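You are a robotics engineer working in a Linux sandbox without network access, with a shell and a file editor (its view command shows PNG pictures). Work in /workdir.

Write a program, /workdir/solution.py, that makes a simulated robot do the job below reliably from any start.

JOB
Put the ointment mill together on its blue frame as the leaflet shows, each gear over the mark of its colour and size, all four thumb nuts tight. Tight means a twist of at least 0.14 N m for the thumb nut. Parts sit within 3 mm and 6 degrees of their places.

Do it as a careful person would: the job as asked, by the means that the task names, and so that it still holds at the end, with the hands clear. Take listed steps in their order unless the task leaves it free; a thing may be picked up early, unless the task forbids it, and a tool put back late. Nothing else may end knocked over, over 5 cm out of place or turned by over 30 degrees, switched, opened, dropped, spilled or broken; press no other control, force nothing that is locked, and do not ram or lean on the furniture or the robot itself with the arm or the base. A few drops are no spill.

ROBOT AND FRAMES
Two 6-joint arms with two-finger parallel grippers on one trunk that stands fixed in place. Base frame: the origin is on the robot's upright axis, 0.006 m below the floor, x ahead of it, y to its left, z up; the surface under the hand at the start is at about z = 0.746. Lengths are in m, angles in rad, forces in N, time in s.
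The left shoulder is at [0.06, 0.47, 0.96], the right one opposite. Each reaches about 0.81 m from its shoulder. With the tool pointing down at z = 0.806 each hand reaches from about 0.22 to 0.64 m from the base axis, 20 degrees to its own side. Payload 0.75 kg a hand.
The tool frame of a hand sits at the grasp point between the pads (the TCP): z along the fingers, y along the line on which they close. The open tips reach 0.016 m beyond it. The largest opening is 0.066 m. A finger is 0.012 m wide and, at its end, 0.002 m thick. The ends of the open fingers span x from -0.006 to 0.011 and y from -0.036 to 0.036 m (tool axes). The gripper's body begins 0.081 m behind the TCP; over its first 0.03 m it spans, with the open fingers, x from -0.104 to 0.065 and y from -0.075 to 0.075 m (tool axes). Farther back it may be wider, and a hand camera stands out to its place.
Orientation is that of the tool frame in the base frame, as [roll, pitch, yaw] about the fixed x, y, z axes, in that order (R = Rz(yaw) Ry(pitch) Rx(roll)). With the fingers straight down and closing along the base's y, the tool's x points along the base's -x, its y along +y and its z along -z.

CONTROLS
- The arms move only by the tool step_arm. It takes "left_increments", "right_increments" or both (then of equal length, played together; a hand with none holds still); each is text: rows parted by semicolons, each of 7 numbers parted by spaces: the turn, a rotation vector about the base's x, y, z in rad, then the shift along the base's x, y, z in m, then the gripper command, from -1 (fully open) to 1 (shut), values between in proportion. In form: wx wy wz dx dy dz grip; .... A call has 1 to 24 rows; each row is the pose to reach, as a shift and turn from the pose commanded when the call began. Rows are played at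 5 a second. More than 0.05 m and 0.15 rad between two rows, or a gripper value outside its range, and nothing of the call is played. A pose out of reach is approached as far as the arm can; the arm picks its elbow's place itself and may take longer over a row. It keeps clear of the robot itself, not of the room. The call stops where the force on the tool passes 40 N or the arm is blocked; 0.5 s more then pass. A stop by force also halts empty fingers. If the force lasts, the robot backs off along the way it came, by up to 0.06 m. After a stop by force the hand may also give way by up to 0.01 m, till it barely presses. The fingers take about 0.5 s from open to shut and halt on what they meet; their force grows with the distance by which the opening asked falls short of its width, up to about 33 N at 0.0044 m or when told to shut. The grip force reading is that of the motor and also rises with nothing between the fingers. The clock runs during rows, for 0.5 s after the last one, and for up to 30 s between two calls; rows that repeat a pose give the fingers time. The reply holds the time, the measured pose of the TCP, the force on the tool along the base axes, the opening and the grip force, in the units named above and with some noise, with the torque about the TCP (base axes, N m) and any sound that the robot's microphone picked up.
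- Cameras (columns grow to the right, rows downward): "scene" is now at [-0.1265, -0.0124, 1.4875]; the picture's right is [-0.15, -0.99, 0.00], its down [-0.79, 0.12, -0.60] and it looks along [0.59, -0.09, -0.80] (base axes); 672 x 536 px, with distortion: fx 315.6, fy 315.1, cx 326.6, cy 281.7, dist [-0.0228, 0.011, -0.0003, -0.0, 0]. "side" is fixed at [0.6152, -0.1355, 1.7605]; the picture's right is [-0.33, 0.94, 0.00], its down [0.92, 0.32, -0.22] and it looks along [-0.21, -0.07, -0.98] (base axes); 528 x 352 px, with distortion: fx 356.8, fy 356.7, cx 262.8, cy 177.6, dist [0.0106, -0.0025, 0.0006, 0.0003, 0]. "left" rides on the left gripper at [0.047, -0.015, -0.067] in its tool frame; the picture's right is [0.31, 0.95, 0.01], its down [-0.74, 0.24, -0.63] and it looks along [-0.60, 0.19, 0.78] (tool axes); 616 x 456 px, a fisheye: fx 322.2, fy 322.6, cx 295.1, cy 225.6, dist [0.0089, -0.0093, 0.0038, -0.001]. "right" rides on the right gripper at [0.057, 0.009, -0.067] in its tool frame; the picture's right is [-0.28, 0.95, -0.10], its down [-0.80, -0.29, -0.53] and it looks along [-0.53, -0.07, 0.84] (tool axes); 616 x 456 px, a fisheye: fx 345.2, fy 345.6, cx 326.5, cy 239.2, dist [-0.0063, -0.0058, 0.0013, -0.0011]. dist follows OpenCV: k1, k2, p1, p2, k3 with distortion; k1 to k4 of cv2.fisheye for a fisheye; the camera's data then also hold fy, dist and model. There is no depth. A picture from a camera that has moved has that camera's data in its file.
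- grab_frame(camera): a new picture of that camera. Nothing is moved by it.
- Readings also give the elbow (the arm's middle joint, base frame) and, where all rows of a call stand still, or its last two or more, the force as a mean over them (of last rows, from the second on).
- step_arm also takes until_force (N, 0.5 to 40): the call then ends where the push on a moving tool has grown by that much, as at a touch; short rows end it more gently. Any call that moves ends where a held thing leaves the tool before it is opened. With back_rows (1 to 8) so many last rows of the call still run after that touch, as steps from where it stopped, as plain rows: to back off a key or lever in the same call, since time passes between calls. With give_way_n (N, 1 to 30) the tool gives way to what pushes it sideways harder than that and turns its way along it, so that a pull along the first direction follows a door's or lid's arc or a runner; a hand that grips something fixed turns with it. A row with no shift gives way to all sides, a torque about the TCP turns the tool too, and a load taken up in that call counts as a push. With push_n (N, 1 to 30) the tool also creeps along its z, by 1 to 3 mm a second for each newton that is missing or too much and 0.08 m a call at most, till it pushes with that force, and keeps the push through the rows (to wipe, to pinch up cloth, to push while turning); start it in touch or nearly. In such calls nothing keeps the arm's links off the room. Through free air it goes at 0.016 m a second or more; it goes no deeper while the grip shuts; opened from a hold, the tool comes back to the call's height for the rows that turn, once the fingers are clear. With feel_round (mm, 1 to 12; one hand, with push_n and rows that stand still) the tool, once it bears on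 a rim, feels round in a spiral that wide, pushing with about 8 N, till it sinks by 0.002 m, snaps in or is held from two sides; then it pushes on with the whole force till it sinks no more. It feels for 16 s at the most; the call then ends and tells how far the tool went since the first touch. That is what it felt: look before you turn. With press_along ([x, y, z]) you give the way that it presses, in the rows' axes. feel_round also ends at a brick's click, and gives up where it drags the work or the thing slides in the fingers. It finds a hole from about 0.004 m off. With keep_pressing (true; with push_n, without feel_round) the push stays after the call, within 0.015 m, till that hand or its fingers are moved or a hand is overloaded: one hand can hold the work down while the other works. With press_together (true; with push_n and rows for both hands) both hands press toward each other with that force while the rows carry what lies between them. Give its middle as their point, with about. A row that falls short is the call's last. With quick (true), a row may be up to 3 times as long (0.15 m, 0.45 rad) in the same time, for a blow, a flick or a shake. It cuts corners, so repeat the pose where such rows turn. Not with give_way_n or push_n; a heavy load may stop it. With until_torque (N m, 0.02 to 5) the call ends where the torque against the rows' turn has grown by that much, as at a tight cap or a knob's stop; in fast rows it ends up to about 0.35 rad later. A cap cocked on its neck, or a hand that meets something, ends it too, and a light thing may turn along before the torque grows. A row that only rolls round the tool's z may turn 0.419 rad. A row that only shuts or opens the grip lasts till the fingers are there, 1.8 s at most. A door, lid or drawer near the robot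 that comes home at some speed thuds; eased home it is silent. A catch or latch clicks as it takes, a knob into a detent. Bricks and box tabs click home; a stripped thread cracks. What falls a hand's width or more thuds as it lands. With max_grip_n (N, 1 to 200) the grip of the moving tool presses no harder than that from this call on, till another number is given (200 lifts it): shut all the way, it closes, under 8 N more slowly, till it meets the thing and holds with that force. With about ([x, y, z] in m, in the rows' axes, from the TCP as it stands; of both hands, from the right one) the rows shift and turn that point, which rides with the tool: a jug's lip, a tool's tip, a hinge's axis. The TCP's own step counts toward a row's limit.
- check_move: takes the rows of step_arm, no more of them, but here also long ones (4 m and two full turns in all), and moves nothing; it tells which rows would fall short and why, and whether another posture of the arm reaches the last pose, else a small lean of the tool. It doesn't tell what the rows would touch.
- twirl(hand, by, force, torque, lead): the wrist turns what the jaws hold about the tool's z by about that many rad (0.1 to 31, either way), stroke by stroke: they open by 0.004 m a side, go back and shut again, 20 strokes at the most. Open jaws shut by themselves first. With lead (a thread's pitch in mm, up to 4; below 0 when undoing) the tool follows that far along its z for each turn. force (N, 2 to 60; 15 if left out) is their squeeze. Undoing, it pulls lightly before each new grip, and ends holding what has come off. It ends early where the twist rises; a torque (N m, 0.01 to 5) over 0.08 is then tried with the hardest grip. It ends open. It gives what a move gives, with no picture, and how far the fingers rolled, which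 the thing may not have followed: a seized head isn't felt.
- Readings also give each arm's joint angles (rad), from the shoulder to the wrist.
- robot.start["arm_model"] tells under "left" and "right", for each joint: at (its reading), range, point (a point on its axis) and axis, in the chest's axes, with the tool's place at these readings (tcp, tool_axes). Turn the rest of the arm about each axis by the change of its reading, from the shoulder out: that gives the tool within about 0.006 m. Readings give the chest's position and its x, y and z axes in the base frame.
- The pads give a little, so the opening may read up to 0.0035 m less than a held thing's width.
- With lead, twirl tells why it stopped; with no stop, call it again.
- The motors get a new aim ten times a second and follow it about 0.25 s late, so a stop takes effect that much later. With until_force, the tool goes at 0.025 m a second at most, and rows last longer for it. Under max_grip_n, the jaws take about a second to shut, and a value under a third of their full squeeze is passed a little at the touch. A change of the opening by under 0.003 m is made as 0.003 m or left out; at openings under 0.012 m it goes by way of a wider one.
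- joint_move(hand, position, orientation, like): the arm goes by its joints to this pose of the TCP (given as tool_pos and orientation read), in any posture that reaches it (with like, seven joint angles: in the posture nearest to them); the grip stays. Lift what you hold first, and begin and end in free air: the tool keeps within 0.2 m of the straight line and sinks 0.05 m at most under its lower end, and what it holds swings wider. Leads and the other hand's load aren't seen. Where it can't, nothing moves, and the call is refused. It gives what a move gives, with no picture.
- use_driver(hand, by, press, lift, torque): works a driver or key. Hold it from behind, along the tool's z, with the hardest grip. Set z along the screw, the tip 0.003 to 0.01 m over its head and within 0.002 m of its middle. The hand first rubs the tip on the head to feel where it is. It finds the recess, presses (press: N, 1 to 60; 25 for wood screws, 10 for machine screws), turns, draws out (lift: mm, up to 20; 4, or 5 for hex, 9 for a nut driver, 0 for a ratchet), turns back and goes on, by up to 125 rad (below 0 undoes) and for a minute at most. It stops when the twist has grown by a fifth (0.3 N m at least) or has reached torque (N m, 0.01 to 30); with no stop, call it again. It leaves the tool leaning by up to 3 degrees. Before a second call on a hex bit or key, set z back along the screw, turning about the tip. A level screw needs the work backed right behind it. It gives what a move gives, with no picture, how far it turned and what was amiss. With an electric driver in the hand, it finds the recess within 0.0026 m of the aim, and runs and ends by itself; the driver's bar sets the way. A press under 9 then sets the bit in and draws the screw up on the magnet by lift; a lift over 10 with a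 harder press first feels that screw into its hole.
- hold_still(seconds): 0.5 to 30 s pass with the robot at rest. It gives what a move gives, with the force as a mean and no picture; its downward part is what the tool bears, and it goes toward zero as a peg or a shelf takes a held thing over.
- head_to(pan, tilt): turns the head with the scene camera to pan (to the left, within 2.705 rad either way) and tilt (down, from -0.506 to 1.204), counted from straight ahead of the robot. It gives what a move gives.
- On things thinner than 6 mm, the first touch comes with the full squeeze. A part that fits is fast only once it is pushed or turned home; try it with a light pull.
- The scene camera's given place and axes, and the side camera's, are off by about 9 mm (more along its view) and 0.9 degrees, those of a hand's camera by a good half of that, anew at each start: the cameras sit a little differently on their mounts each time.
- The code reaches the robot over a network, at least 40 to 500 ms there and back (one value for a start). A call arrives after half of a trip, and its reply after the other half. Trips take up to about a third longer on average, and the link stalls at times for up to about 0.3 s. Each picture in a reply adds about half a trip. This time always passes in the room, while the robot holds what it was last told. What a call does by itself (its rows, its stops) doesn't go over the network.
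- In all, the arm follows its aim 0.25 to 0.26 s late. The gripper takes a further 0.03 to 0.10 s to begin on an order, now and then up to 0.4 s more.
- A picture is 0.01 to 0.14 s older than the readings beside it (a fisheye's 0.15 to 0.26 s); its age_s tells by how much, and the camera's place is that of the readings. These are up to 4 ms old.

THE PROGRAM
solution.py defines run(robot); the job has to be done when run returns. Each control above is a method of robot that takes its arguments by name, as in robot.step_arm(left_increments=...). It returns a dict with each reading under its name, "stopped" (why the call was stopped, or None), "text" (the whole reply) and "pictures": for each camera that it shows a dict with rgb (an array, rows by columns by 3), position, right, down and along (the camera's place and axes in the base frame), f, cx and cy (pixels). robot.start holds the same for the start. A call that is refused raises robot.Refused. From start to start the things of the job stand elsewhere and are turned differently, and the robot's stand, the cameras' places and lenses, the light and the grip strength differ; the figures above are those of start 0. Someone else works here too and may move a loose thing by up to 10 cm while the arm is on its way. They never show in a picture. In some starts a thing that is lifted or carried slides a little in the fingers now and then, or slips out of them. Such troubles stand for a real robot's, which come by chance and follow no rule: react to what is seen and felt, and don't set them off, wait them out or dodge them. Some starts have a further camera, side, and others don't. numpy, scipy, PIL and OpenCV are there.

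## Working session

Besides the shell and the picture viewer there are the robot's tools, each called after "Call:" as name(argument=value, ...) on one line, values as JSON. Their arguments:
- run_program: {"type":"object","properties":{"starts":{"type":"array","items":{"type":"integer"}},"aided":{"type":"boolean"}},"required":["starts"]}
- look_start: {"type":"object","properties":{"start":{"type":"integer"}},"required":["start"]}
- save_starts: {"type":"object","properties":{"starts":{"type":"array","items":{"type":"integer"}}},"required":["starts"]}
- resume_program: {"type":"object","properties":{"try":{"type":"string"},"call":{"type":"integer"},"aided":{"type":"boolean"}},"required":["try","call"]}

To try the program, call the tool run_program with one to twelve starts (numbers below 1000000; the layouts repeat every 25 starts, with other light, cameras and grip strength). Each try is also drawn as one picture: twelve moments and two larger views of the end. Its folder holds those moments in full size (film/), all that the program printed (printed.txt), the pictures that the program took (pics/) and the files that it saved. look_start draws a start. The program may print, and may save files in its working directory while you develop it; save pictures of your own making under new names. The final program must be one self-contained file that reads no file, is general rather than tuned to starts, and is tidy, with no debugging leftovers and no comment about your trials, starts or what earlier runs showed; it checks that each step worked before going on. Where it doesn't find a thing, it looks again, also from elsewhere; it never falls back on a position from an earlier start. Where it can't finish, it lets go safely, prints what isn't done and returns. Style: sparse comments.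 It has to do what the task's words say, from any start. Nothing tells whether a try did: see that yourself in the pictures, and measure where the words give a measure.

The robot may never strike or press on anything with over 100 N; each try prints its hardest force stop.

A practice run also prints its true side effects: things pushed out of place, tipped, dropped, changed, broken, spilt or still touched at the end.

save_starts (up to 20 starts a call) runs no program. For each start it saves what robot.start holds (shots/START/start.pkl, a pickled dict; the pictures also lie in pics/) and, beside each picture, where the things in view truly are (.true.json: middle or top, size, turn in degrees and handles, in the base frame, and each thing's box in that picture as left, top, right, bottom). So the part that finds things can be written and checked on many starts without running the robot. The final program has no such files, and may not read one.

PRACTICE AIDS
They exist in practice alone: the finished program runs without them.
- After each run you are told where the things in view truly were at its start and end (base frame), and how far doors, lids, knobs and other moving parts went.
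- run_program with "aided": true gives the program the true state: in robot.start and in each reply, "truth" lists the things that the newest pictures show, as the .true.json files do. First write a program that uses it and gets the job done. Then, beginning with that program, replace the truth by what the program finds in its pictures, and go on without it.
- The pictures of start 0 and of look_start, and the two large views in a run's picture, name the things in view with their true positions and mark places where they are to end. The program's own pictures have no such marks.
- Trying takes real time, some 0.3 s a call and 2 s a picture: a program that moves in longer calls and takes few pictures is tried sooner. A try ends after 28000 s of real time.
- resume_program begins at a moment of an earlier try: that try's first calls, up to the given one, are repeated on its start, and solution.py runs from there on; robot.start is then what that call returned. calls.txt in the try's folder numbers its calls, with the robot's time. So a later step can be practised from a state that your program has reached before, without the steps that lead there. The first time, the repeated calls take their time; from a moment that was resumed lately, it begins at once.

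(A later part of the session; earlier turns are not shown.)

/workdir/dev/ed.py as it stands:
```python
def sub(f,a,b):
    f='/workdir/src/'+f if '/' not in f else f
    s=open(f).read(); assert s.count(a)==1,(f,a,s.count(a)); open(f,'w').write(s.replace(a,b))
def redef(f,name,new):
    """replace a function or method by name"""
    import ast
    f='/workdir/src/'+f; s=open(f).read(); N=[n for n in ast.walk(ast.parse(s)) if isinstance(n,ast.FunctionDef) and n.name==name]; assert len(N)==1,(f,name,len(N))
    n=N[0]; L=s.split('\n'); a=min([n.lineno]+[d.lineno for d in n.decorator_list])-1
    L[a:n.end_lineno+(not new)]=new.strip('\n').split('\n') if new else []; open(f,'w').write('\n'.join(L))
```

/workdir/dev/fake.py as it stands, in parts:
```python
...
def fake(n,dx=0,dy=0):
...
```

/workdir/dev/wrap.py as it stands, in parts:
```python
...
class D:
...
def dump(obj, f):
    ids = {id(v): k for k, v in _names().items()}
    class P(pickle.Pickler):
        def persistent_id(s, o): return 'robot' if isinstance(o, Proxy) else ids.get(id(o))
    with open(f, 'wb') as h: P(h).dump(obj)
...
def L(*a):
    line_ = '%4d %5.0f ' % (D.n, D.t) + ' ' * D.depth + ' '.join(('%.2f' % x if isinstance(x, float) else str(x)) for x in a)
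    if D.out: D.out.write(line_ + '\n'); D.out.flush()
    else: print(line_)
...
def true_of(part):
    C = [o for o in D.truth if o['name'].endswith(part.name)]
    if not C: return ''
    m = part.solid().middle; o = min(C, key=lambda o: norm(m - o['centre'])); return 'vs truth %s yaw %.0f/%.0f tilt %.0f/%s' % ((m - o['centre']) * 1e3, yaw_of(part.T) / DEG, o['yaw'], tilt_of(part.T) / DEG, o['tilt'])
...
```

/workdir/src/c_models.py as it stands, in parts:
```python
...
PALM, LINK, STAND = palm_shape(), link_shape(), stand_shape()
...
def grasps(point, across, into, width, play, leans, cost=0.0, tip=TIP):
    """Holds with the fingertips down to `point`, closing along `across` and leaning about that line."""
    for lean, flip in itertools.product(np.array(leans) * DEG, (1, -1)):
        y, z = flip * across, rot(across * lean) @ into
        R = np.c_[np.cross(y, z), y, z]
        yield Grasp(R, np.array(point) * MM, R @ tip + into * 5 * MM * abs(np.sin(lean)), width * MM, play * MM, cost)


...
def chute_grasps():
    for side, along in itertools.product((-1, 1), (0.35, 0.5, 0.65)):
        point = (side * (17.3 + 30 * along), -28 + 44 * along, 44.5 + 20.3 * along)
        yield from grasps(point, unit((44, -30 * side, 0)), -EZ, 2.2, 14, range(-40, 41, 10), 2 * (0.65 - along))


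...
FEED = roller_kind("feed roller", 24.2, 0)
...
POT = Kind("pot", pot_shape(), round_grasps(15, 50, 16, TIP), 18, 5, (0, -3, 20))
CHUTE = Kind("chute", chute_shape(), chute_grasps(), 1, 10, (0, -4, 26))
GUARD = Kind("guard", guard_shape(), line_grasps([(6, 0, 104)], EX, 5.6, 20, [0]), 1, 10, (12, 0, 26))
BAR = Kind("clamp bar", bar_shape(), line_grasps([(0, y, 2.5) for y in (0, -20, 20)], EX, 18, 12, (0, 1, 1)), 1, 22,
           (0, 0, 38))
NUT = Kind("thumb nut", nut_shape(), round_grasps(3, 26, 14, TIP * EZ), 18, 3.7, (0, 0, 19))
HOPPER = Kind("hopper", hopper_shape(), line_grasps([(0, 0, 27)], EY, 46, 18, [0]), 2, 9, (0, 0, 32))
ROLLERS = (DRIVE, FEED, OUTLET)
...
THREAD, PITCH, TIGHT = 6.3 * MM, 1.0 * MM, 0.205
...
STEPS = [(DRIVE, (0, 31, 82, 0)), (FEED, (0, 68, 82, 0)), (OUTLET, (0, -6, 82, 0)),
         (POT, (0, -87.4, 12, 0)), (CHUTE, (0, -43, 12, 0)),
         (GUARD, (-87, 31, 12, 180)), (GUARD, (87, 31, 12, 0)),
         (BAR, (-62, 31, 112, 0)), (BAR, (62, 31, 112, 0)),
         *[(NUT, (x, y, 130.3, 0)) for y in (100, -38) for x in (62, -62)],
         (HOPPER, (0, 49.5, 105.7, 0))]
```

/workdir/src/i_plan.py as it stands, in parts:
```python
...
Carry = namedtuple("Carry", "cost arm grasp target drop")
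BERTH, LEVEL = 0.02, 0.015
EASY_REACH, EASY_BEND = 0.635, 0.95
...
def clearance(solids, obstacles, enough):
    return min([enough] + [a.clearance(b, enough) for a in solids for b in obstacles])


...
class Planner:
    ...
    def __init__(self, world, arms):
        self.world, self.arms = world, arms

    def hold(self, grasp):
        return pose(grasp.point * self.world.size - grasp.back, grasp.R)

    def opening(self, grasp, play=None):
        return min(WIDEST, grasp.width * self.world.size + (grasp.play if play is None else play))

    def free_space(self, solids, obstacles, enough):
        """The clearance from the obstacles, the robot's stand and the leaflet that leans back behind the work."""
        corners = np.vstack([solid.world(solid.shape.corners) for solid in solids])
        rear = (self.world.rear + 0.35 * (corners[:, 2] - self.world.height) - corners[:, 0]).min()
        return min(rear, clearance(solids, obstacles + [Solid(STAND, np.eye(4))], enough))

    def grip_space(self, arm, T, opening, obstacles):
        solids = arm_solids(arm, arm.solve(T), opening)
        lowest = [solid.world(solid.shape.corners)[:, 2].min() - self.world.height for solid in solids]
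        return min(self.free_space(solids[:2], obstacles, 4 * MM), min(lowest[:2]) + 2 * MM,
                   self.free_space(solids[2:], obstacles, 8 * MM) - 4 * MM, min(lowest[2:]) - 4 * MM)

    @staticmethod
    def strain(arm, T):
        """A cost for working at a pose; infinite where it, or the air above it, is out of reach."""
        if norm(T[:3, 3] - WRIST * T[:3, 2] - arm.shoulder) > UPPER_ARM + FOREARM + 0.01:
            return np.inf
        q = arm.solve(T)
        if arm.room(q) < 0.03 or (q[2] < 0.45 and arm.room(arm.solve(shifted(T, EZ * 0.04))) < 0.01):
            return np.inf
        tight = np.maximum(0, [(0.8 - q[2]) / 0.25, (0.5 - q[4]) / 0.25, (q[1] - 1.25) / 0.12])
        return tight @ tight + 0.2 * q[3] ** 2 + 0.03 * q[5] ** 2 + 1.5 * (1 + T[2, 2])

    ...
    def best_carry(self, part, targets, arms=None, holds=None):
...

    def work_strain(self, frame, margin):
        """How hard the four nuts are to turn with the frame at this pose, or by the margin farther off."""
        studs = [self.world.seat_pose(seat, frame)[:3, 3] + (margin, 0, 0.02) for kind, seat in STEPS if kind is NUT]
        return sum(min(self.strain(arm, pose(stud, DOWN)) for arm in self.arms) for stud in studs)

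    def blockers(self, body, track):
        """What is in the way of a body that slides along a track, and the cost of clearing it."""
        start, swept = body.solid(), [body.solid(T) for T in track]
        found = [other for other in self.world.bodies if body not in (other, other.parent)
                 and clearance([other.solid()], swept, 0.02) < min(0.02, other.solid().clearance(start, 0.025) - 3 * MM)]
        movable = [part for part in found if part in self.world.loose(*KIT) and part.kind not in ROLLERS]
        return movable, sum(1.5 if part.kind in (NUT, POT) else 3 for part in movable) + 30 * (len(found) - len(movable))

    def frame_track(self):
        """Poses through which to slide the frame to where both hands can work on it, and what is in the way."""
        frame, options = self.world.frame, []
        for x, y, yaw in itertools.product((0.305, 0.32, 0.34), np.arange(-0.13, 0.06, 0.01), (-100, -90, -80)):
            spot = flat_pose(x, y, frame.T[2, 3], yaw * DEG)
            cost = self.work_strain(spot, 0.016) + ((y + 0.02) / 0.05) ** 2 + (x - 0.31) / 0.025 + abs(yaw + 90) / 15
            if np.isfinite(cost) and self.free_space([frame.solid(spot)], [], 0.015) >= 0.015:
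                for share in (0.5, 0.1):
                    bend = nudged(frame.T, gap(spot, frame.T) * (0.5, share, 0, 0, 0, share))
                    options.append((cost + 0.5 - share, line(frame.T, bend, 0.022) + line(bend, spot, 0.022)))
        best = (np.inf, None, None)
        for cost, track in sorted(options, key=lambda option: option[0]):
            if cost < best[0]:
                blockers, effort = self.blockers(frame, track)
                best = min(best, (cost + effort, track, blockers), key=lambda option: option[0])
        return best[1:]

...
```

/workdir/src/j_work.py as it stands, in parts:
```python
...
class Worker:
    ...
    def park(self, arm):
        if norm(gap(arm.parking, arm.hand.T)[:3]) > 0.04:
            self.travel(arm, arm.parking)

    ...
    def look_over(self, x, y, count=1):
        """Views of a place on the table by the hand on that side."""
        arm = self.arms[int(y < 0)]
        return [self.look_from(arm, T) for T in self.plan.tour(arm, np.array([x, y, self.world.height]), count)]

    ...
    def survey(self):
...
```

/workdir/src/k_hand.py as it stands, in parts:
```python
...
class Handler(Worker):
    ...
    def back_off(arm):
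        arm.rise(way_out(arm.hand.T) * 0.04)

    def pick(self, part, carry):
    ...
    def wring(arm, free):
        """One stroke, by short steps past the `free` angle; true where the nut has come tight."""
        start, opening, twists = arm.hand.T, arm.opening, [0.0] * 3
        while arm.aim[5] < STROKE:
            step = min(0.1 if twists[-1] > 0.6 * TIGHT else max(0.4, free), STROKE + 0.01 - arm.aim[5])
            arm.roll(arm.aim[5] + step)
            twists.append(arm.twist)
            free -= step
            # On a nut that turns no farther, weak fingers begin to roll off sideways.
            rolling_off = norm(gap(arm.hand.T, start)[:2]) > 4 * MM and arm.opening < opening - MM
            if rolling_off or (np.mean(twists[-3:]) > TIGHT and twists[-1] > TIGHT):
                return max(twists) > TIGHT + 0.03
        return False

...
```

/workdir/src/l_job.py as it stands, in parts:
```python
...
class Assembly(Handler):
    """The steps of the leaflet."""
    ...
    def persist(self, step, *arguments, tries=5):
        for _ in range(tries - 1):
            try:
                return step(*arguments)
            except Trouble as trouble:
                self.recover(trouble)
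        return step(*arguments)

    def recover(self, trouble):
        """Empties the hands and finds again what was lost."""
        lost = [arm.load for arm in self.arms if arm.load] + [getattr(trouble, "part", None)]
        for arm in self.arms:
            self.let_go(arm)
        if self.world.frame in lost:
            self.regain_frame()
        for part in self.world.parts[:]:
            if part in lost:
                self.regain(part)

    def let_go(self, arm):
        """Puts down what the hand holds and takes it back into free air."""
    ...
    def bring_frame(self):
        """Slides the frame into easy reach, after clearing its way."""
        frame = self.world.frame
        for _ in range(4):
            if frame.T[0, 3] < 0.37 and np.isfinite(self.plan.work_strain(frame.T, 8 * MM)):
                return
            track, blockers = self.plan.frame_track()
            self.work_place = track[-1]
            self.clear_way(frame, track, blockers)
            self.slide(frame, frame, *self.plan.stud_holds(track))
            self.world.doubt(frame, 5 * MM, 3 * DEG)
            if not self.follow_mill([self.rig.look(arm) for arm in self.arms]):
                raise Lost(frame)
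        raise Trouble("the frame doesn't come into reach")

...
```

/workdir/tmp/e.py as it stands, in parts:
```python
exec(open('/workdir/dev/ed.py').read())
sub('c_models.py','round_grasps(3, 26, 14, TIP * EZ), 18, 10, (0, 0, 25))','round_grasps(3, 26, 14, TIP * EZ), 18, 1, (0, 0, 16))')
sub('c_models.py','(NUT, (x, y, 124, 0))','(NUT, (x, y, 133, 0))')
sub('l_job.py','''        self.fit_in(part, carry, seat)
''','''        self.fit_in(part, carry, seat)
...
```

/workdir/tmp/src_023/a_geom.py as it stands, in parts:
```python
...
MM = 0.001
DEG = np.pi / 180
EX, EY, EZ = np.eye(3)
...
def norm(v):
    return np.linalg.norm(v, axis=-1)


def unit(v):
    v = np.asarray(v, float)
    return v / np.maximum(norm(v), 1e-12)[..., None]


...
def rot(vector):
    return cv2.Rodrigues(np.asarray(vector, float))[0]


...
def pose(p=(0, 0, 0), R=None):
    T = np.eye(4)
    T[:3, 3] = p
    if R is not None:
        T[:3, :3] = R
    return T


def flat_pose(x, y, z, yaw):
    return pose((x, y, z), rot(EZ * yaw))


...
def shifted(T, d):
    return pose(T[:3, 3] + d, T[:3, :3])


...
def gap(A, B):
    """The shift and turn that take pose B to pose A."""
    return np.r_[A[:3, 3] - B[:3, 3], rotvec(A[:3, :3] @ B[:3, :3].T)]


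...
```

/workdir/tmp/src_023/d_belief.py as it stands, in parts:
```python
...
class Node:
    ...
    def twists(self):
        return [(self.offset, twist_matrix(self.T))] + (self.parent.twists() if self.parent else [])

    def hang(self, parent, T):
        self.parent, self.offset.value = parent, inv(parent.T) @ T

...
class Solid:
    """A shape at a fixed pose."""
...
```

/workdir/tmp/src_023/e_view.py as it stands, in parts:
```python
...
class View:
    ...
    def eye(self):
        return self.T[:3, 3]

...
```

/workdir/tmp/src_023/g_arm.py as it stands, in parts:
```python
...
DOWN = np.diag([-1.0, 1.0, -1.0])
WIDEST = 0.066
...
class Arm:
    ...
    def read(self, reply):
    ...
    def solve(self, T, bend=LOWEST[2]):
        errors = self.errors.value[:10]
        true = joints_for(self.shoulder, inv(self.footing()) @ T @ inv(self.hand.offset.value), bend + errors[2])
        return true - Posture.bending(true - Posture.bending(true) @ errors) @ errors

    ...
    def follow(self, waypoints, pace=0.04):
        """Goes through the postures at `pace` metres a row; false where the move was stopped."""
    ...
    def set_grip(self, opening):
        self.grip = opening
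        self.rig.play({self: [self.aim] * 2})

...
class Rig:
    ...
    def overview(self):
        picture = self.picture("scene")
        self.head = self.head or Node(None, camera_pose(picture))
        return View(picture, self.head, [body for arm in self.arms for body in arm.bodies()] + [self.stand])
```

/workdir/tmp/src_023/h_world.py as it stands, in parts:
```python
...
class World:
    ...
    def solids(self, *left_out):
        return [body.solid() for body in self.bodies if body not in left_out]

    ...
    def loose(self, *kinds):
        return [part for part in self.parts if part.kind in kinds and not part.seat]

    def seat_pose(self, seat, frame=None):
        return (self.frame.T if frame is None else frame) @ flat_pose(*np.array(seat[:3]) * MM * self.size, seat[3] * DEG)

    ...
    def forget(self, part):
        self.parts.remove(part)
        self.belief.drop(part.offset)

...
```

```bash
cd /workdir && python3 - <<'E'
exec(open('dev/ed.py').read())
sub('k_hand.py','0.1 if twists[-1] > 0.6 * TIGHT','0.1 if max(twists[-3:]) > 0.6 * TIGHT')
sub('c_models.py','''        point = (side * (17.3 + 30 * along), -28 + 44 * along, 44.5 + 20.3 * along)
        yield from grasps(point, unit((44, -30 * side, 0)), -EZ, 2.2, 14, range(-40, 41, 10), 2 * (0.65 - along))
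''','''        point, across = (side * (17.3 + 30 * along), -28 + 44 * along, 42.5 + 20.3 * along), unit((44, -30 * side, 0))
        into = unit(np.cross((30 * side, 44, 20.3), across))
        yield from grasps(point, across, into, 2.2, 14, range(-50, 51, 10), 2 * (0.65 - along))
''')
E
cat src/b_shape.py; sed -n '/^class Solid/,/^class Belief/p' src/d_belief.py; grep -n "^def \|^class \|^[A-Z]" src/a_geom.py | cut -c1-110
```

```text
# ---------------------------------------------------------------- shapes

PAINTS = ("blue", "yellow", "red", "green", "brass", "black", "white", "steel")


class Shape:
    """A solid made of convex pieces (given in mm), sampled along the edges that a camera can see."""

    def __init__(self, spacing=3.0, creases=0.5):
        self.spacing, self.creases = spacing, creases
        self.pieces, self.planes, self.paints, self.rows, self.wire = [], [], [], [], []

    def _sample(self, centres, tangents, n1=0.0, n2=0.0, radius=0.0, side=0.0, piece=-1, weight=1.0):
        rows = np.zeros((len(centres), 16))
        rows[:, 0:3], rows[:, 3:6], rows[:, 6:9], rows[:, 9:12] = centres, tangents, n1, n2
        rows[:, 12:] = radius, side, piece, weight
        self.rows.append(rows)

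    def _between(self, a, b, spacing=None):
        count = max(1, round(norm(b - a) / (spacing or self.spacing)))
        return a + (np.arange(count)[:, None] + 0.5) / count * (b - a)

    def _spokes(self, axis, radius, count=None):
        count = count or max(12, round(2 * np.pi * radius / self.spacing))
        u = unit(np.cross(axis, np.eye(3)[np.argmin(abs(axis))]))
        angle = np.arange(count)[:, None] * 2 * np.pi / count
        return np.cos(angle) * u + np.sin(angle) * np.cross(axis, u)

    def solid(self, corners, paint):
        hull = ConvexHull(corners)
        self.pieces.append(hull.points[hull.vertices])
        self.planes.append(np.unique(hull.equations.round(5), axis=0))
        self.paints.append(paint)
        edges = [(*hull.points[np.intersect1d(hull.simplices[i], hull.simplices[j])], *hull.equations[[i, j], :3])
                 for i, neighbours in enumerate(hull.neighbors) for j in neighbours[neighbours > i]
                 if hull.equations[i, :3] @ hull.equations[j, :3] < 0.97]
        self.wire += [self.pieces[-1]] + [self._between(a, b, 5.0) for a, b, _, _ in edges]
        return edges

    def block(self, corners, paint, bevel=0.0):
        for a, b, n1, n2 in self.solid(np.array(corners, float), paint):
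            if norm(b - a) > 3.1:
                centres = self._between(a, b) - bevel * (n1 + n2) / (1 + n1 @ n2)
                self._sample(centres, unit(b - a), n1, n2, bevel, piece=len(self.pieces) - 1)

    def box(self, xs, ys, zs, paint, bevel=0.0):
        self.block(list(itertools.product(xs, ys, zs)), paint, bevel)

    def prism(self, xs, outline, paint, bevel=0.0):
        self.block([(x, y, z) for x in xs for y, z in outline], paint, bevel)

    def drum(self, a, b, radius, paint, bevel=0.0, weight=1.0, rims=(True, True)):
        a, b = np.array(a, float), np.array(b, float)
        axis = unit(b - a)
        rim = radius * self._spokes(axis, radius, 16 if radius > 8 else 8)
        self.solid(np.vstack([a + rim, b + rim]), paint)
        piece = len(self.pieces) - 1
        for side in (-1, 1):
            self._sample(self._between(a + bevel * axis, b - bevel * axis), axis, radius=radius, side=side,
                         piece=piece, weight=weight)
        spokes = self._spokes(axis, radius)
        for end, out, wanted in zip((a, b), (-axis, axis), rims):
            if wanted:
                self._sample(end - bevel * out + (radius - bevel) * spokes, np.cross(axis, spokes), spokes, out,
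                             bevel, piece=piece, weight=weight)

    def ring(self, centre, axis, radius, weight=1.0):
        spokes = self._spokes(axis, radius)
        self._sample(np.array(centre) + radius * spokes, np.cross(axis, spokes), axis, axis, weight=weight)

    def patch(self, xs, ys, z):
        corners = np.array([(xs[0], ys[0], z), (xs[1], ys[0], z), (xs[1], ys[1], z), (xs[0], ys[1], z)], float)
        for a, b in zip(corners, np.roll(corners, 1, 0)):
            self._sample(self._between(a, b), unit(b - a), EZ, EZ)

    def finish(self, folds=1):
        """`folds` tells how often the shape looks about the same in a turn about its z."""
        self.folds = folds
        self.first = np.cumsum([0] + [len(p) for p in self.planes[:-1]])
        self.faces = np.vstack(self.planes) * [1, 1, 1, MM]
        self.pieces = [p * MM for p in self.pieces]
        self.corners = np.vstack(self.pieces)
        self.corners = self.corners[ConvexHull(self.corners).vertices]
        self.middle = (self.corners.min(0) + self.corners.max(0)) / 2
        self.half = self.corners.max(0) - self.middle
        self.reach = norm(self.corners - self.middle).max()
        rows = np.vstack(self.rows)
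        rows[:, [0, 1, 2, 12]] *= MM
        rows = rows[self._is_crease(rows)]
        self.centre, self.tangent, self.n1, self.n2 = (rows[:, i:i + 3] for i in (0, 3, 6, 9))
        self.radius, self.side, self.piece, self.weight = rows[:, 12:].T
        wire = np.vstack(self.wire) * MM
        self.wire = wire[self.distance(wire) > -0.2 * MM]
        self.inside = self._inside()
        return self

    def _inside(self):
        """Points inside the pieces, a fair share of them for each paint."""
        rng, points = np.random.default_rng(0), []
        sizes = np.array([np.prod(np.sort(np.ptp(piece, axis=0))[1:]) for piece in self.pieces])
        for paint in sorted(set(self.paints)):
            chance = sizes * (np.array(self.paints) == paint)
            for i in rng.choice(len(sizes), round(6 + 30 * chance.sum() / sizes.sum()), p=chance / chance.sum()):
                points.append(rng.dirichlet(np.full(len(self.pieces[i]), 3 / len(self.pieces[i]))) @ self.pieces[i])
        return np.array(points)

    def _is_crease(self, rows):
        """False for edges that lie inside the solid or in a flat joint between two pieces."""
        n1, n2 = rows[:, 6:9], rows[:, 9:12]
        corner = rows[:, :3] + rows[:, 12:13] * (n1 + n2) / (1 + (n1 * n2).sum(1, keepdims=True))
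        across = np.cross(rows[:, 3:6], n1)
        filled = sum((self.distance(corner + 0.1 * MM * (np.cos(a) * n1 + np.sin(a) * across)) < 0).astype(int)
                     for a in (np.arange(24) + 0.5) * np.pi / 12)
        return (rows[:, 13] != 0) | (rows[:, 14] < 0) | ((filled != 12) & (filled < 23))

    def distance(self, points):
        """About how far points lie outside the solid (below 0 inside)."""
        height = points @ self.faces[:, :3].T + self.faces[:, 3]
        return np.maximum.reduceat(height, self.first, axis=1).min(1)

    def crossings(self, eye, points, grow):
        """For each point and piece, where the line from the eye enters the piece (0 to 1, or infinity)."""
        start = self.faces[:, :3] @ eye + self.faces[:, 3] - grow
        rate = (points - eye) @ self.faces[:, :3].T
        rate[abs(rate) < 1e-12] = 1e-12
        t = -start / rate
        enter = np.maximum.reduceat(np.where(rate < 0, t, 0), self.first, axis=1)
        leave = np.minimum.reduceat(np.where(rate > 0, t, 1), self.first, axis=1)
        return np.where(np.maximum(enter, 0) < np.minimum(leave, 1), enter, np.inf)

    def surface(self, eye):
        """Points of the surface seen from the eye, and the number of each one's paint."""
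        enter = self.crossings(eye, self.inside, 0.1 * MM)
        paints = np.array([PAINTS.index(paint) for paint in self.paints])
        return eye + enter.min(1, keepdims=True) * (self.inside - eye), paints[enter.argmin(1)]

    def outline(self, eye):
        """The edge points seen from the eye: places, tangents and weights."""
        sight = eye - self.centre
        sight -= (sight * self.tangent).sum(1, keepdims=True) * self.tangent
        lean = np.minimum(self.radius / np.maximum(norm(sight), 1e-9), 1)[:, None]
        sight = unit(sight)
        front1, front2 = (sight * self.n1).sum(1), (sight * self.n2).sum(1)
        bisector = unit(self.n1 + self.n2)
        out = np.cross(self.tangent, sight)
        out *= np.where(self.side != 0, self.side, np.sign((out * bisector).sum(1)))[:, None]
        out = out * np.sqrt(1 - lean ** 2) + sight * lean
        contour = (self.side != 0) | (front1 * front2 < 0)
        points = self.centre + self.radius[:, None] * np.where(contour[:, None], out, bisector)
        weight = self.weight * np.where(contour | (self.piece < 0), 1, self.creases)
        seen = np.flatnonzero(((contour & (lean[:, 0] < 0.9)) | (np.minimum(front1, front2) > 0.1)) & (weight > 0))
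        hidden = np.isfinite(self.crossings(eye, points[seen] + 0.6 * MM * sight[seen], -0.4 * MM))
        hidden &= self.piece[seen, None] != np.arange(len(self.pieces))
        seen = seen[~hidden.any(1)]
        return points[seen], self.tangent[seen], weight[seen]


class Solid:
    """A shape at a fixed pose."""

    def __init__(self, shape, T, scale=1.0):
        self.shape, self.T, self.scale = shape, T, scale
        self.middle = self.world(shape.middle)

    def local(self, points):
        return (points - self.T[:3, 3]) @ self.T[:3, :3] / self.scale

    def world(self, points):
        return apply(self.T, np.asarray(points) * self.scale)

    def hides(self, eye, points, grow):
        eye, points = self.local(eye), self.local(points)
        near = norm(np.cross(unit(points - eye), self.shape.middle - eye)) < self.shape.reach + grow
        if near.any():
            near[near] = np.isfinite(self.shape.crossings(eye, points[near], grow)).any(1)
        return near

    def distance(self, points, enough):
        """How near the points come, or `enough` where all are farther off."""
        points = self.local(points)
        near = (abs(points - self.shape.middle) < self.shape.half + enough).all(1)
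        return min(enough, self.shape.distance(points[near]).min()) if near.any() else enough

    def clearance(self, other, enough):
        if norm(self.middle - other.middle) > self.shape.reach + other.shape.reach + enough:
            return enough
        return min(a.distance(b.world(b.shape.wire), enough) for a, b in ((self, other), (other, self)))


class Body(Node):
    """A thing whose pose is being estimated."""

    def __init__(self, name, shape, parent, offset, scale=None):
        super().__init__(parent, offset)
        self.name, self.shape, self.scale = name, shape, scale or Numbers([1.0])

    def solid(self, T=None):
        return Solid(self.shape, self.T if T is None else T, self.scale.value[0])


class Belief:
12:MM = 0.001
13:DEG = np.pi / 180
14:EX, EY, EZ = np.eye(3)
15:HANDS = ("left", "right")
16:OTHER = {"left": "right", "right": "left"}
19:class Trouble(Exception):
25:def norm(v):
29:def unit(v):
34:def capped(v, length):
38:def wrap(angle):
42:def rot(vector):
46:def rotvec(R):
50:def pose(p=(0, 0, 0), R=None):
58:def flat_pose(x, y, z, yaw):
62:def inv(T):
66:def apply(T, points):
70:def shifted(T, d):
74:def nudged(T, step):
78:def turned(T, vector, point):
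83:def gap(A, B):
88:def line(A, B, spacing):
95:def yaw_of(T):
99:def tilt_of(T):
103:def swing(a, b):
```

```bash
cd /workdir && python3 - <<'E'
exec(open('dev/ed.py').read())
sub('i_plan.py','BERTH, LEVEL = 0.02, 0.015','BERTH, STAND_BERTH, LEVEL = 0.02, 0.021, 0.015')
sub('i_plan.py','''        self.world, self.arms = world, arms
''','''        self.world, self.arms, self.stand, self.failures = world, arms, Solid(STAND, np.eye(4)), []
''')
sub('i_plan.py','obstacles + [Solid(STAND, np.eye(4))], enough','obstacles + [self.stand], enough')
sub('i_plan.py','''                   self.free_space(solids[2:], obstacles, 8 * MM) - 4 * MM, min(lowest[2:]) - 4 * MM)''',
'''                   self.free_space(solids[2:], obstacles, 8 * MM) - 4 * MM, min(lowest[2:]) - 4 * MM,
                   clearance(solids, [self.stand], STAND_BERTH + 4 * MM) - STAND_BERTH)''')
sub('i_plan.py','''    @staticmethod
    def strain(arm, T):''','''    def strain(self, arm, T):''')
sub('i_plan.py','''        return tight @ tight + 0.2 * q[3] ** 2 + 0.03 * q[5] ** 2 + 1.5 * (1 + T[2, 2])''',
'''        failed = sum(np.exp(-norm(gap(T, F) / np.repeat([0.1, 0.4], 3)) ** 2) for by, F in self.failures if by is arm)
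        return tight @ tight + 0.2 * q[3] ** 2 + 0.03 * q[5] ** 2 + 1.5 * (1 + T[2, 2]) + 1.5 * failed''')
redef('i_plan.py','work_strain','''
    def work_strain(self, frame, margin):
        """How hard the nuts and the guards are to get at with the frame at this pose, or by the margin farther off."""
        world, frame = self.world, shifted(frame, EX * margin)
        studs = [world.seat_pose(seat, frame)[:3, 3] + EZ * 0.02 for kind, seat in STEPS if kind is NUT]
        total = sum(min(self.strain(arm, pose(stud, DOWN)) for arm in self.arms) for stud in studs)
        for guard in world.loose(GUARD)[:1]:
            arm = self.arms[int(guard.T[1, 3] < 0)]
            seats = [world.seat_pose(seat, frame) for kind, seat in STEPS if kind is GUARD]
            far = shifted(min(seats, key=lambda T: arm.side * T[1, 3]), -EY * arm.side * margin)
            total += min(8, *(2 * self.strain(arm, far @ self.hold(grasp)) for grasp in GUARD.grasps))
        return total
''')
sub('l_job.py','''        for arm in self.arms:
            self.let_go(arm)
        if self.world.frame in lost:''','''        for arm in self.arms:
            self.plan.failures.append((arm, arm.hand.T))
            self.let_go(arm)
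        if self.world.frame in lost:''')
E
cat > tmp/t1.py <<'E'
import sys; sys.argv=['x']; __name__='x'
exec(open('/workdir/dev/fake.py').read())
D.out=open('/dev/null','w')
job=fake(23); P=job.plan; w=job.world; Lf,Rt=job.arms
def best(kind,seat,arm,F,q=True):
    r=[]
    turns=[pose(R=rot(EZ*2*np.pi*i/kind.turns)) for i in range(1)]
    for g in kind.grasps:
        T=w.seat_pose(seat,F)@P.hold(g); s=P.strain(arm,T)
        if np.isfinite(s): r.append((s,T,g))
    r.sort(key=lambda x:x[0])
    for s,T,g in r:
        if P.grip_space(arm,T,P.opening(g,3*MM),[])>MM: return '%.1f/%.2f'%(s,arm.solve(T)[2])
    return '  none  '
for x in (.305,.325):
 for yaw in (-90,-80,-70):
  for y in (-.1,-.06,-.02,.02):
    F=flat_pose(x,y,w.height,yaw*DEG)
    print(x,yaw,y,'ws %.1f'%P.work_strain(F,.016),'guard',best(GUARD,STEPS[5][1],Rt,F),'bar',best(BAR,STEPS[7][1],Rt,F),'pot',best(POT,STEPS[3][1],Lf,F),'nuts',best(NUT,STEPS[9][1],Lf,F),best(NUT,STEPS[11][1],Lf,F),'hop',best(HOPPER,STEPS[13][1],Rt,F),'feed',best(FEED,STEPS[1][1],Lf,F))
E
python3 tmp/t1.py
```

```text
0.305 -90 -0.1 ws 0.3 guard 0.0/0.92 bar 0.0/1.02 pot 3.2/0.43 nuts 1.0/0.60 0.2/0.76 hop 0.0/1.28 feed 0.1/0.85
0.305 -90 -0.06 ws inf guard 0.1/0.75 bar 0.0/0.85 pot 0.2/0.82 nuts 0.4/0.91 0.1/0.78 hop 0.0/1.09 feed 0.1/0.77
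0.305 -90 -0.02 ws 2.0 guard 0.4/0.76 bar 0.1/0.74 pot 0.2/1.02 nuts 0.2/0.92 0.0/0.78 hop 0.0/0.86 feed 0.0/0.79
0.305 -90 0.02 ws 8.3 guard 2.3/0.52 bar 0.5/0.71 pot 0.2/1.25 nuts 0.1/0.89 0.0/0.78 hop 0.0/0.80 feed 0.0/0.85
0.305 -80 -0.1 ws 0.4 guard 0.0/0.95 bar 0.0/1.01 pot 3.1/0.46 nuts 0.6/0.69 0.4/0.97 hop 0.0/1.25 feed 0.1/0.85
0.305 -80 -0.06 ws 1.3 guard 0.0/0.82 bar 0.0/0.86 pot 0.3/0.83 nuts 0.3/0.71 0.2/1.00 hop 0.0/1.05 feed 0.0/0.85
0.305 -80 -0.02 ws 1.0 guard 0.2/0.78 bar 0.0/0.80 pot 0.1/0.97 nuts 0.2/0.98 0.1/1.00 hop 0.0/0.81 feed 0.0/0.84
0.305 -80 0.02 ws 4.3 guard 0.8/0.75 bar 0.2/0.75 pot 0.1/1.20 nuts 0.1/0.96 0.0/0.99 hop 0.1/0.90 feed 0.0/0.83
0.305 -70 -0.1 ws 0.5 guard 0.0/0.99 bar 0.0/1.02 pot 1.7/0.60 nuts 0.4/0.83 0.4/0.90 hop 0.0/1.22 feed 0.1/0.90
0.305 -70 -0.06 ws 0.3 guard 0.0/0.89 bar 0.0/0.88 pot 0.5/0.91 nuts 0.2/0.83 0.2/0.94 hop 0.0/1.02 feed 0.0/0.88
0.305 -70 -0.02 ws 1.0 guard 0.1/0.76 bar 0.0/0.87 pot 0.1/0.82 nuts 0.1/0.80 0.1/0.95 hop 0.0/0.77 feed 0.0/0.85
0.305 -70 0.02 ws inf guard 0.4/0.74 bar 0.2/0.73 pot 0.2/1.08 nuts 0.1/0.75 0.0/0.94 hop 0.1/0.80 feed 0.0/0.90
0.325 -90 -0.1 ws 0.9 guard 0.0/0.84 bar 0.0/0.94 pot 0.4/0.73 nuts 1.9/0.49 0.4/0.70 hop 0.0/1.21 feed 0.2/0.76
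0.325 -90 -0.06 ws inf guard 0.1/0.80 bar 0.0/0.84 pot 0.1/0.79 nuts 0.4/0.83 0.2/0.72 hop 0.0/1.02 feed 0.1/0.79
0.325 -90 -0.02 ws 3.1 guard 0.5/0.70 bar 0.1/0.78 pot 0.1/1.06 nuts 0.2/0.83 0.1/1.01 hop 0.0/0.77 feed 0.0/0.84
0.325 -90 0.02 ws 9.1 guard 3.0/0.48 bar 0.6/0.71 pot 0.1/0.82 nuts 0.1/0.80 0.0/1.00 hop 0.1/0.91 feed 0.0/0.85
0.325 -80 -0.1 ws 1.3 guard 0.0/0.87 bar 0.0/0.94 pot 0.4/0.75 nuts 1.1/0.59 0.4/0.92 hop 0.0/1.18 feed 0.1/0.76
0.325 -80 -0.06 ws 3.2 guard 0.1/0.74 bar 0.0/0.87 pot 0.2/0.74 nuts 0.4/0.90 0.2/0.95 hop 0.0/0.98 feed 0.1/0.76
0.325 -80 -0.02 ws 1.5 guard 0.3/0.72 bar 0.1/0.79 pot 0.1/1.00 nuts 0.2/0.90 0.1/0.95 hop 0.0/0.90 feed 0.0/0.85
0.325 -80 0.02 ws inf guard 0.8/0.72 bar 0.3/0.82 pot 0.1/1.22 nuts 0.1/0.88 0.0/0.94 hop 0.1/0.81 feed 0.0/0.84
0.325 -70 -0.1 ws 1.5 guard 0.0/0.92 bar 0.0/0.95 pot 0.3/0.77 nuts 0.4/0.74 0.4/0.85 hop 0.0/1.15 feed 0.1/0.81
0.325 -70 -0.06 ws 0.7 guard 0.0/0.83 bar 0.0/0.80 pot 0.3/0.74 nuts 0.3/0.73 0.2/0.89 hop 0.0/0.95 feed 0.0/0.79
0.325 -70 -0.02 ws 2.4 guard 0.2/0.86 bar 0.0/0.81 pot 0.1/0.87 nuts 0.2/0.99 0.1/0.89 hop 0.0/0.83 feed 0.0/0.81
0.325 -70 0.02 ws inf guard 0.5/0.73 bar 0.2/0.84 pot 0.1/1.12 nuts 0.1/0.95 0.0/0.88 hop 0.2/0.85 feed 0.0/0.81
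```

```bash
cd /workdir && python3 - <<'E'
exec(open('dev/ed.py').read())
sub('i_plan.py','np.arange(-0.13, 0.06, 0.01), (-100, -90, -80)):','np.arange(-0.13, 0.05, 0.01), (-90, -84, -78)):')
sub('i_plan.py','((y + 0.02) / 0.05) ** 2 + (x - 0.31) / 0.025 + abs(yaw + 90) / 15','((y + 0.025) / 0.04) ** 2 + (x - 0.31) / 0.025 - yaw / 20')
E
(python3 dev/fake.py "range(0,25,2)" > tmp/f0.txt 2>&1 & python3 dev/fake.py "range(1,25,2)" > tmp/f1.txt 2>&1; wait); cat tmp/f0.txt tmp/f1.txt | sed 's/  */ /g' | cut -c1-170 | sort -n
```

```text
Still running in the background as job /tmp/bash_jobs.1000/57bc76afaf15 (pid 16085).
```

```bash
cd /workdir && cat > dev/s3.py <<'E'
def toss(job, part, rng):
    """dev only: pick a part and let it fall, as a slip would"""
    carry = job.plan.best_carry(part, [job.world.seat_pose([s for k, s in STEPS if k is part.kind][0])])
    if not carry: return False
    arm = carry.arm; job.pick(part, carry)
    way = arm.way(np.r_[rng.normal(0, .008, 2), rng.uniform(.03, .075)], np.r_[rng.normal(0, .16, 2), 0], pace=0.02)
    arm.follow(way, 0.025); arm.set_grip(min(WIDEST, arm.width + 0.008))
    part.hang(job.world.table, part.T); arm.load = None; job.back_off(arm)
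    return True
def scenario(robot):
    job = Assembly(robot); w = job.world; rng = np.random.default_rng(D.start)
    job.survey(); job.persist(job.bring_rollers); job.persist(job.bring_frame)
    for kind in (CHUTE, HOPPER, POT, NUT, BAR, GUARD, NUT, BAR, ROLLERS[D.start % 3]):
        try:
            part = min(w.loose(kind), key=lambda p: p.T[0, 3])
            if not toss(job, part, rng): continue
            w.forget(part); views = job.look_over(*part.T[:2, 3], 4)
            for a in job.arms: job.park(a)
            views.append(job.rig.overview())
            dump((job, part, views), 'st/%04d_fell.pkl' % D.n); L('FELL', part.name, true_of(part))
        except Trouble as e:
            L('skipped', e)
            for a in job.arms: job.let_go(a)
E
```

```text
(no output)
```

```bash
cat /tmp/bash_jobs.1000/57bc76afaf15/stdout | sed 's/\[6, 6\] //' 
```

```text
0 [ 305. -120. 746.]@-90 ['pot'] [305. -89.1 746. ]@-89 [-26. 39.5] ['the pot is out of reach', 'the chute is out of reach'] sim 828 cpu 75
1 [320. -50. 737.]@-78 ['pot', 'thumb nut', 'thumb nut'] [321.1 -50. 737. ]@-78 [-80.2 38.5] ['the chute is out of reach'] sim 856 cpu 56
2 [320. -40. 733.]@-78 ['chute'] ['there is no room to put the chute aside'] sim 77 cpu 12
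3 [305. -30. 735.]@-90 ['pot'] [320.2 -39.7 735. ]@-78 [-85.4 40.6] ['the pot is out of reach', 'the chute is out of reach'] sim 849 cpu 116
4 [320. -30. 737.]@-84 ['chute', 'pot'] ['there is no room to put the chute aside'] sim 47 cpu 10
5 [320. -30. 749.]@-78 ['pot'] [321.6 -28.9 749. ]@-77 [0. 0.] ['the chute is out of reach'] sim 720 cpu 41
6 [305. -80. 740.]@-90 ['chute', 'pot'] ['there is no room to put the chute aside'] sim 86 cpu 18
7 [305. -40. 748.]@-90 ['pot'] [319.3 -28.1 748. ]@-83 [-32.2 41.9] ['the chute is out of reach'] sim 795 cpu 46
8 [320. -30. 744.]@-84 [] [320.3 -31.2 744. ]@-85 [0. 0.] ['the chute is out of reach'] sim 678 cpu 42
9 [ 305. -100. 740.]@-90 ['pot', 'thumb nut', 'thumb nut'] [305.1 -99.9 740. ]@-91 [-11.2 40.2] ['the pot is out of reach', 'the chute is out of reach'] sim 815 cp
10 [305. -90. 748.]@-90 ['pot', 'thumb nut', 'thumb nut'] [320.7 -58.5 748. ]@-78 [-10.6 39.7] ['the chute is out of reach'] sim 846 cpu 50
11 [305. -30. 730.]@-90 ['pot'] [304.9 -98.5 730. ]@-90 [-49.8 41.3] ['the pot is out of reach', 'the chute is out of reach'] sim 706 cpu 91
12 [305. -90. 749.]@-90 ['pot'] [306.5 -89.9 749. ]@-90 [-26.8 40.3] ['the chute is out of reach'] sim 781 cpu 39
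13 [320. -60. 743.]@-78 [] [321. -59.8 743. ]@-78 [-36.5 42.5] ['the chute is out of reach'] sim 775 cpu 43
14 [320. -10. 743.]@-84 ['pot'] [320.3 -11.4 743. ]@-85 [0. 0.] ['the chute is out of reach'] sim 821 cpu 41
15 [305. -90. 740.]@-90 ['chute'] ['there is no room to put the chute aside'] sim 6 cpu 9
16 [305. -90. 740.]@-90 [] [305.3 -90.5 740. ]@-90 [-101. 39.2] ['the pot is out of reach', 'the chute is out of reach'] sim 757 cpu 118
17 [320. -40. 740.]@-84 ['pot'] [320.4 -39.2 740. ]@-83 [-12.5 39. ] ['the chute is out of reach'] sim 748 cpu 50
18 [305. -90. 738.]@-90 ['chute'] ['there is no room to put the chute aside'] sim 27 cpu 11
19 [305. -90. 737.]@-90 ['pot'] [305. -31.6 737. ]@-90 [-40.7 40.5] ['the pot is out of reach', 'the chute is out of reach'] sim 823 cpu 108
20 [320. -50. 740.]@-78 ['hopper', 'pot'] [320.6 -48.3 740. ]@-77 [-31.3 40. ] ['the pot is out of reach', 'the chute is out of reach'] sim 757 cpu 106
21 [320. -40. 740.]@-78 ['chute', 'pot'] ['there is no room to put the chute aside'] sim 6 cpu 9
22 [320. -30. 747.]@-78 ['pot'] [319.7 -29.9 747. ]@-78 [-25.1 40.9] ['the chute is out of reach'] sim 759 cpu 47
23 [320. -0. 732.]@-78 ['pot'] [320. 0.1 732. ]@-78 [0. 0.] ['the pot is out of reach', 'the chute is out of reach'] sim 690 cpu 81
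24 [320. -40. 730.]@-84 ['chute', 'pot'] ['there is no room to put the chute aside'] sim 57 cpu 11
```

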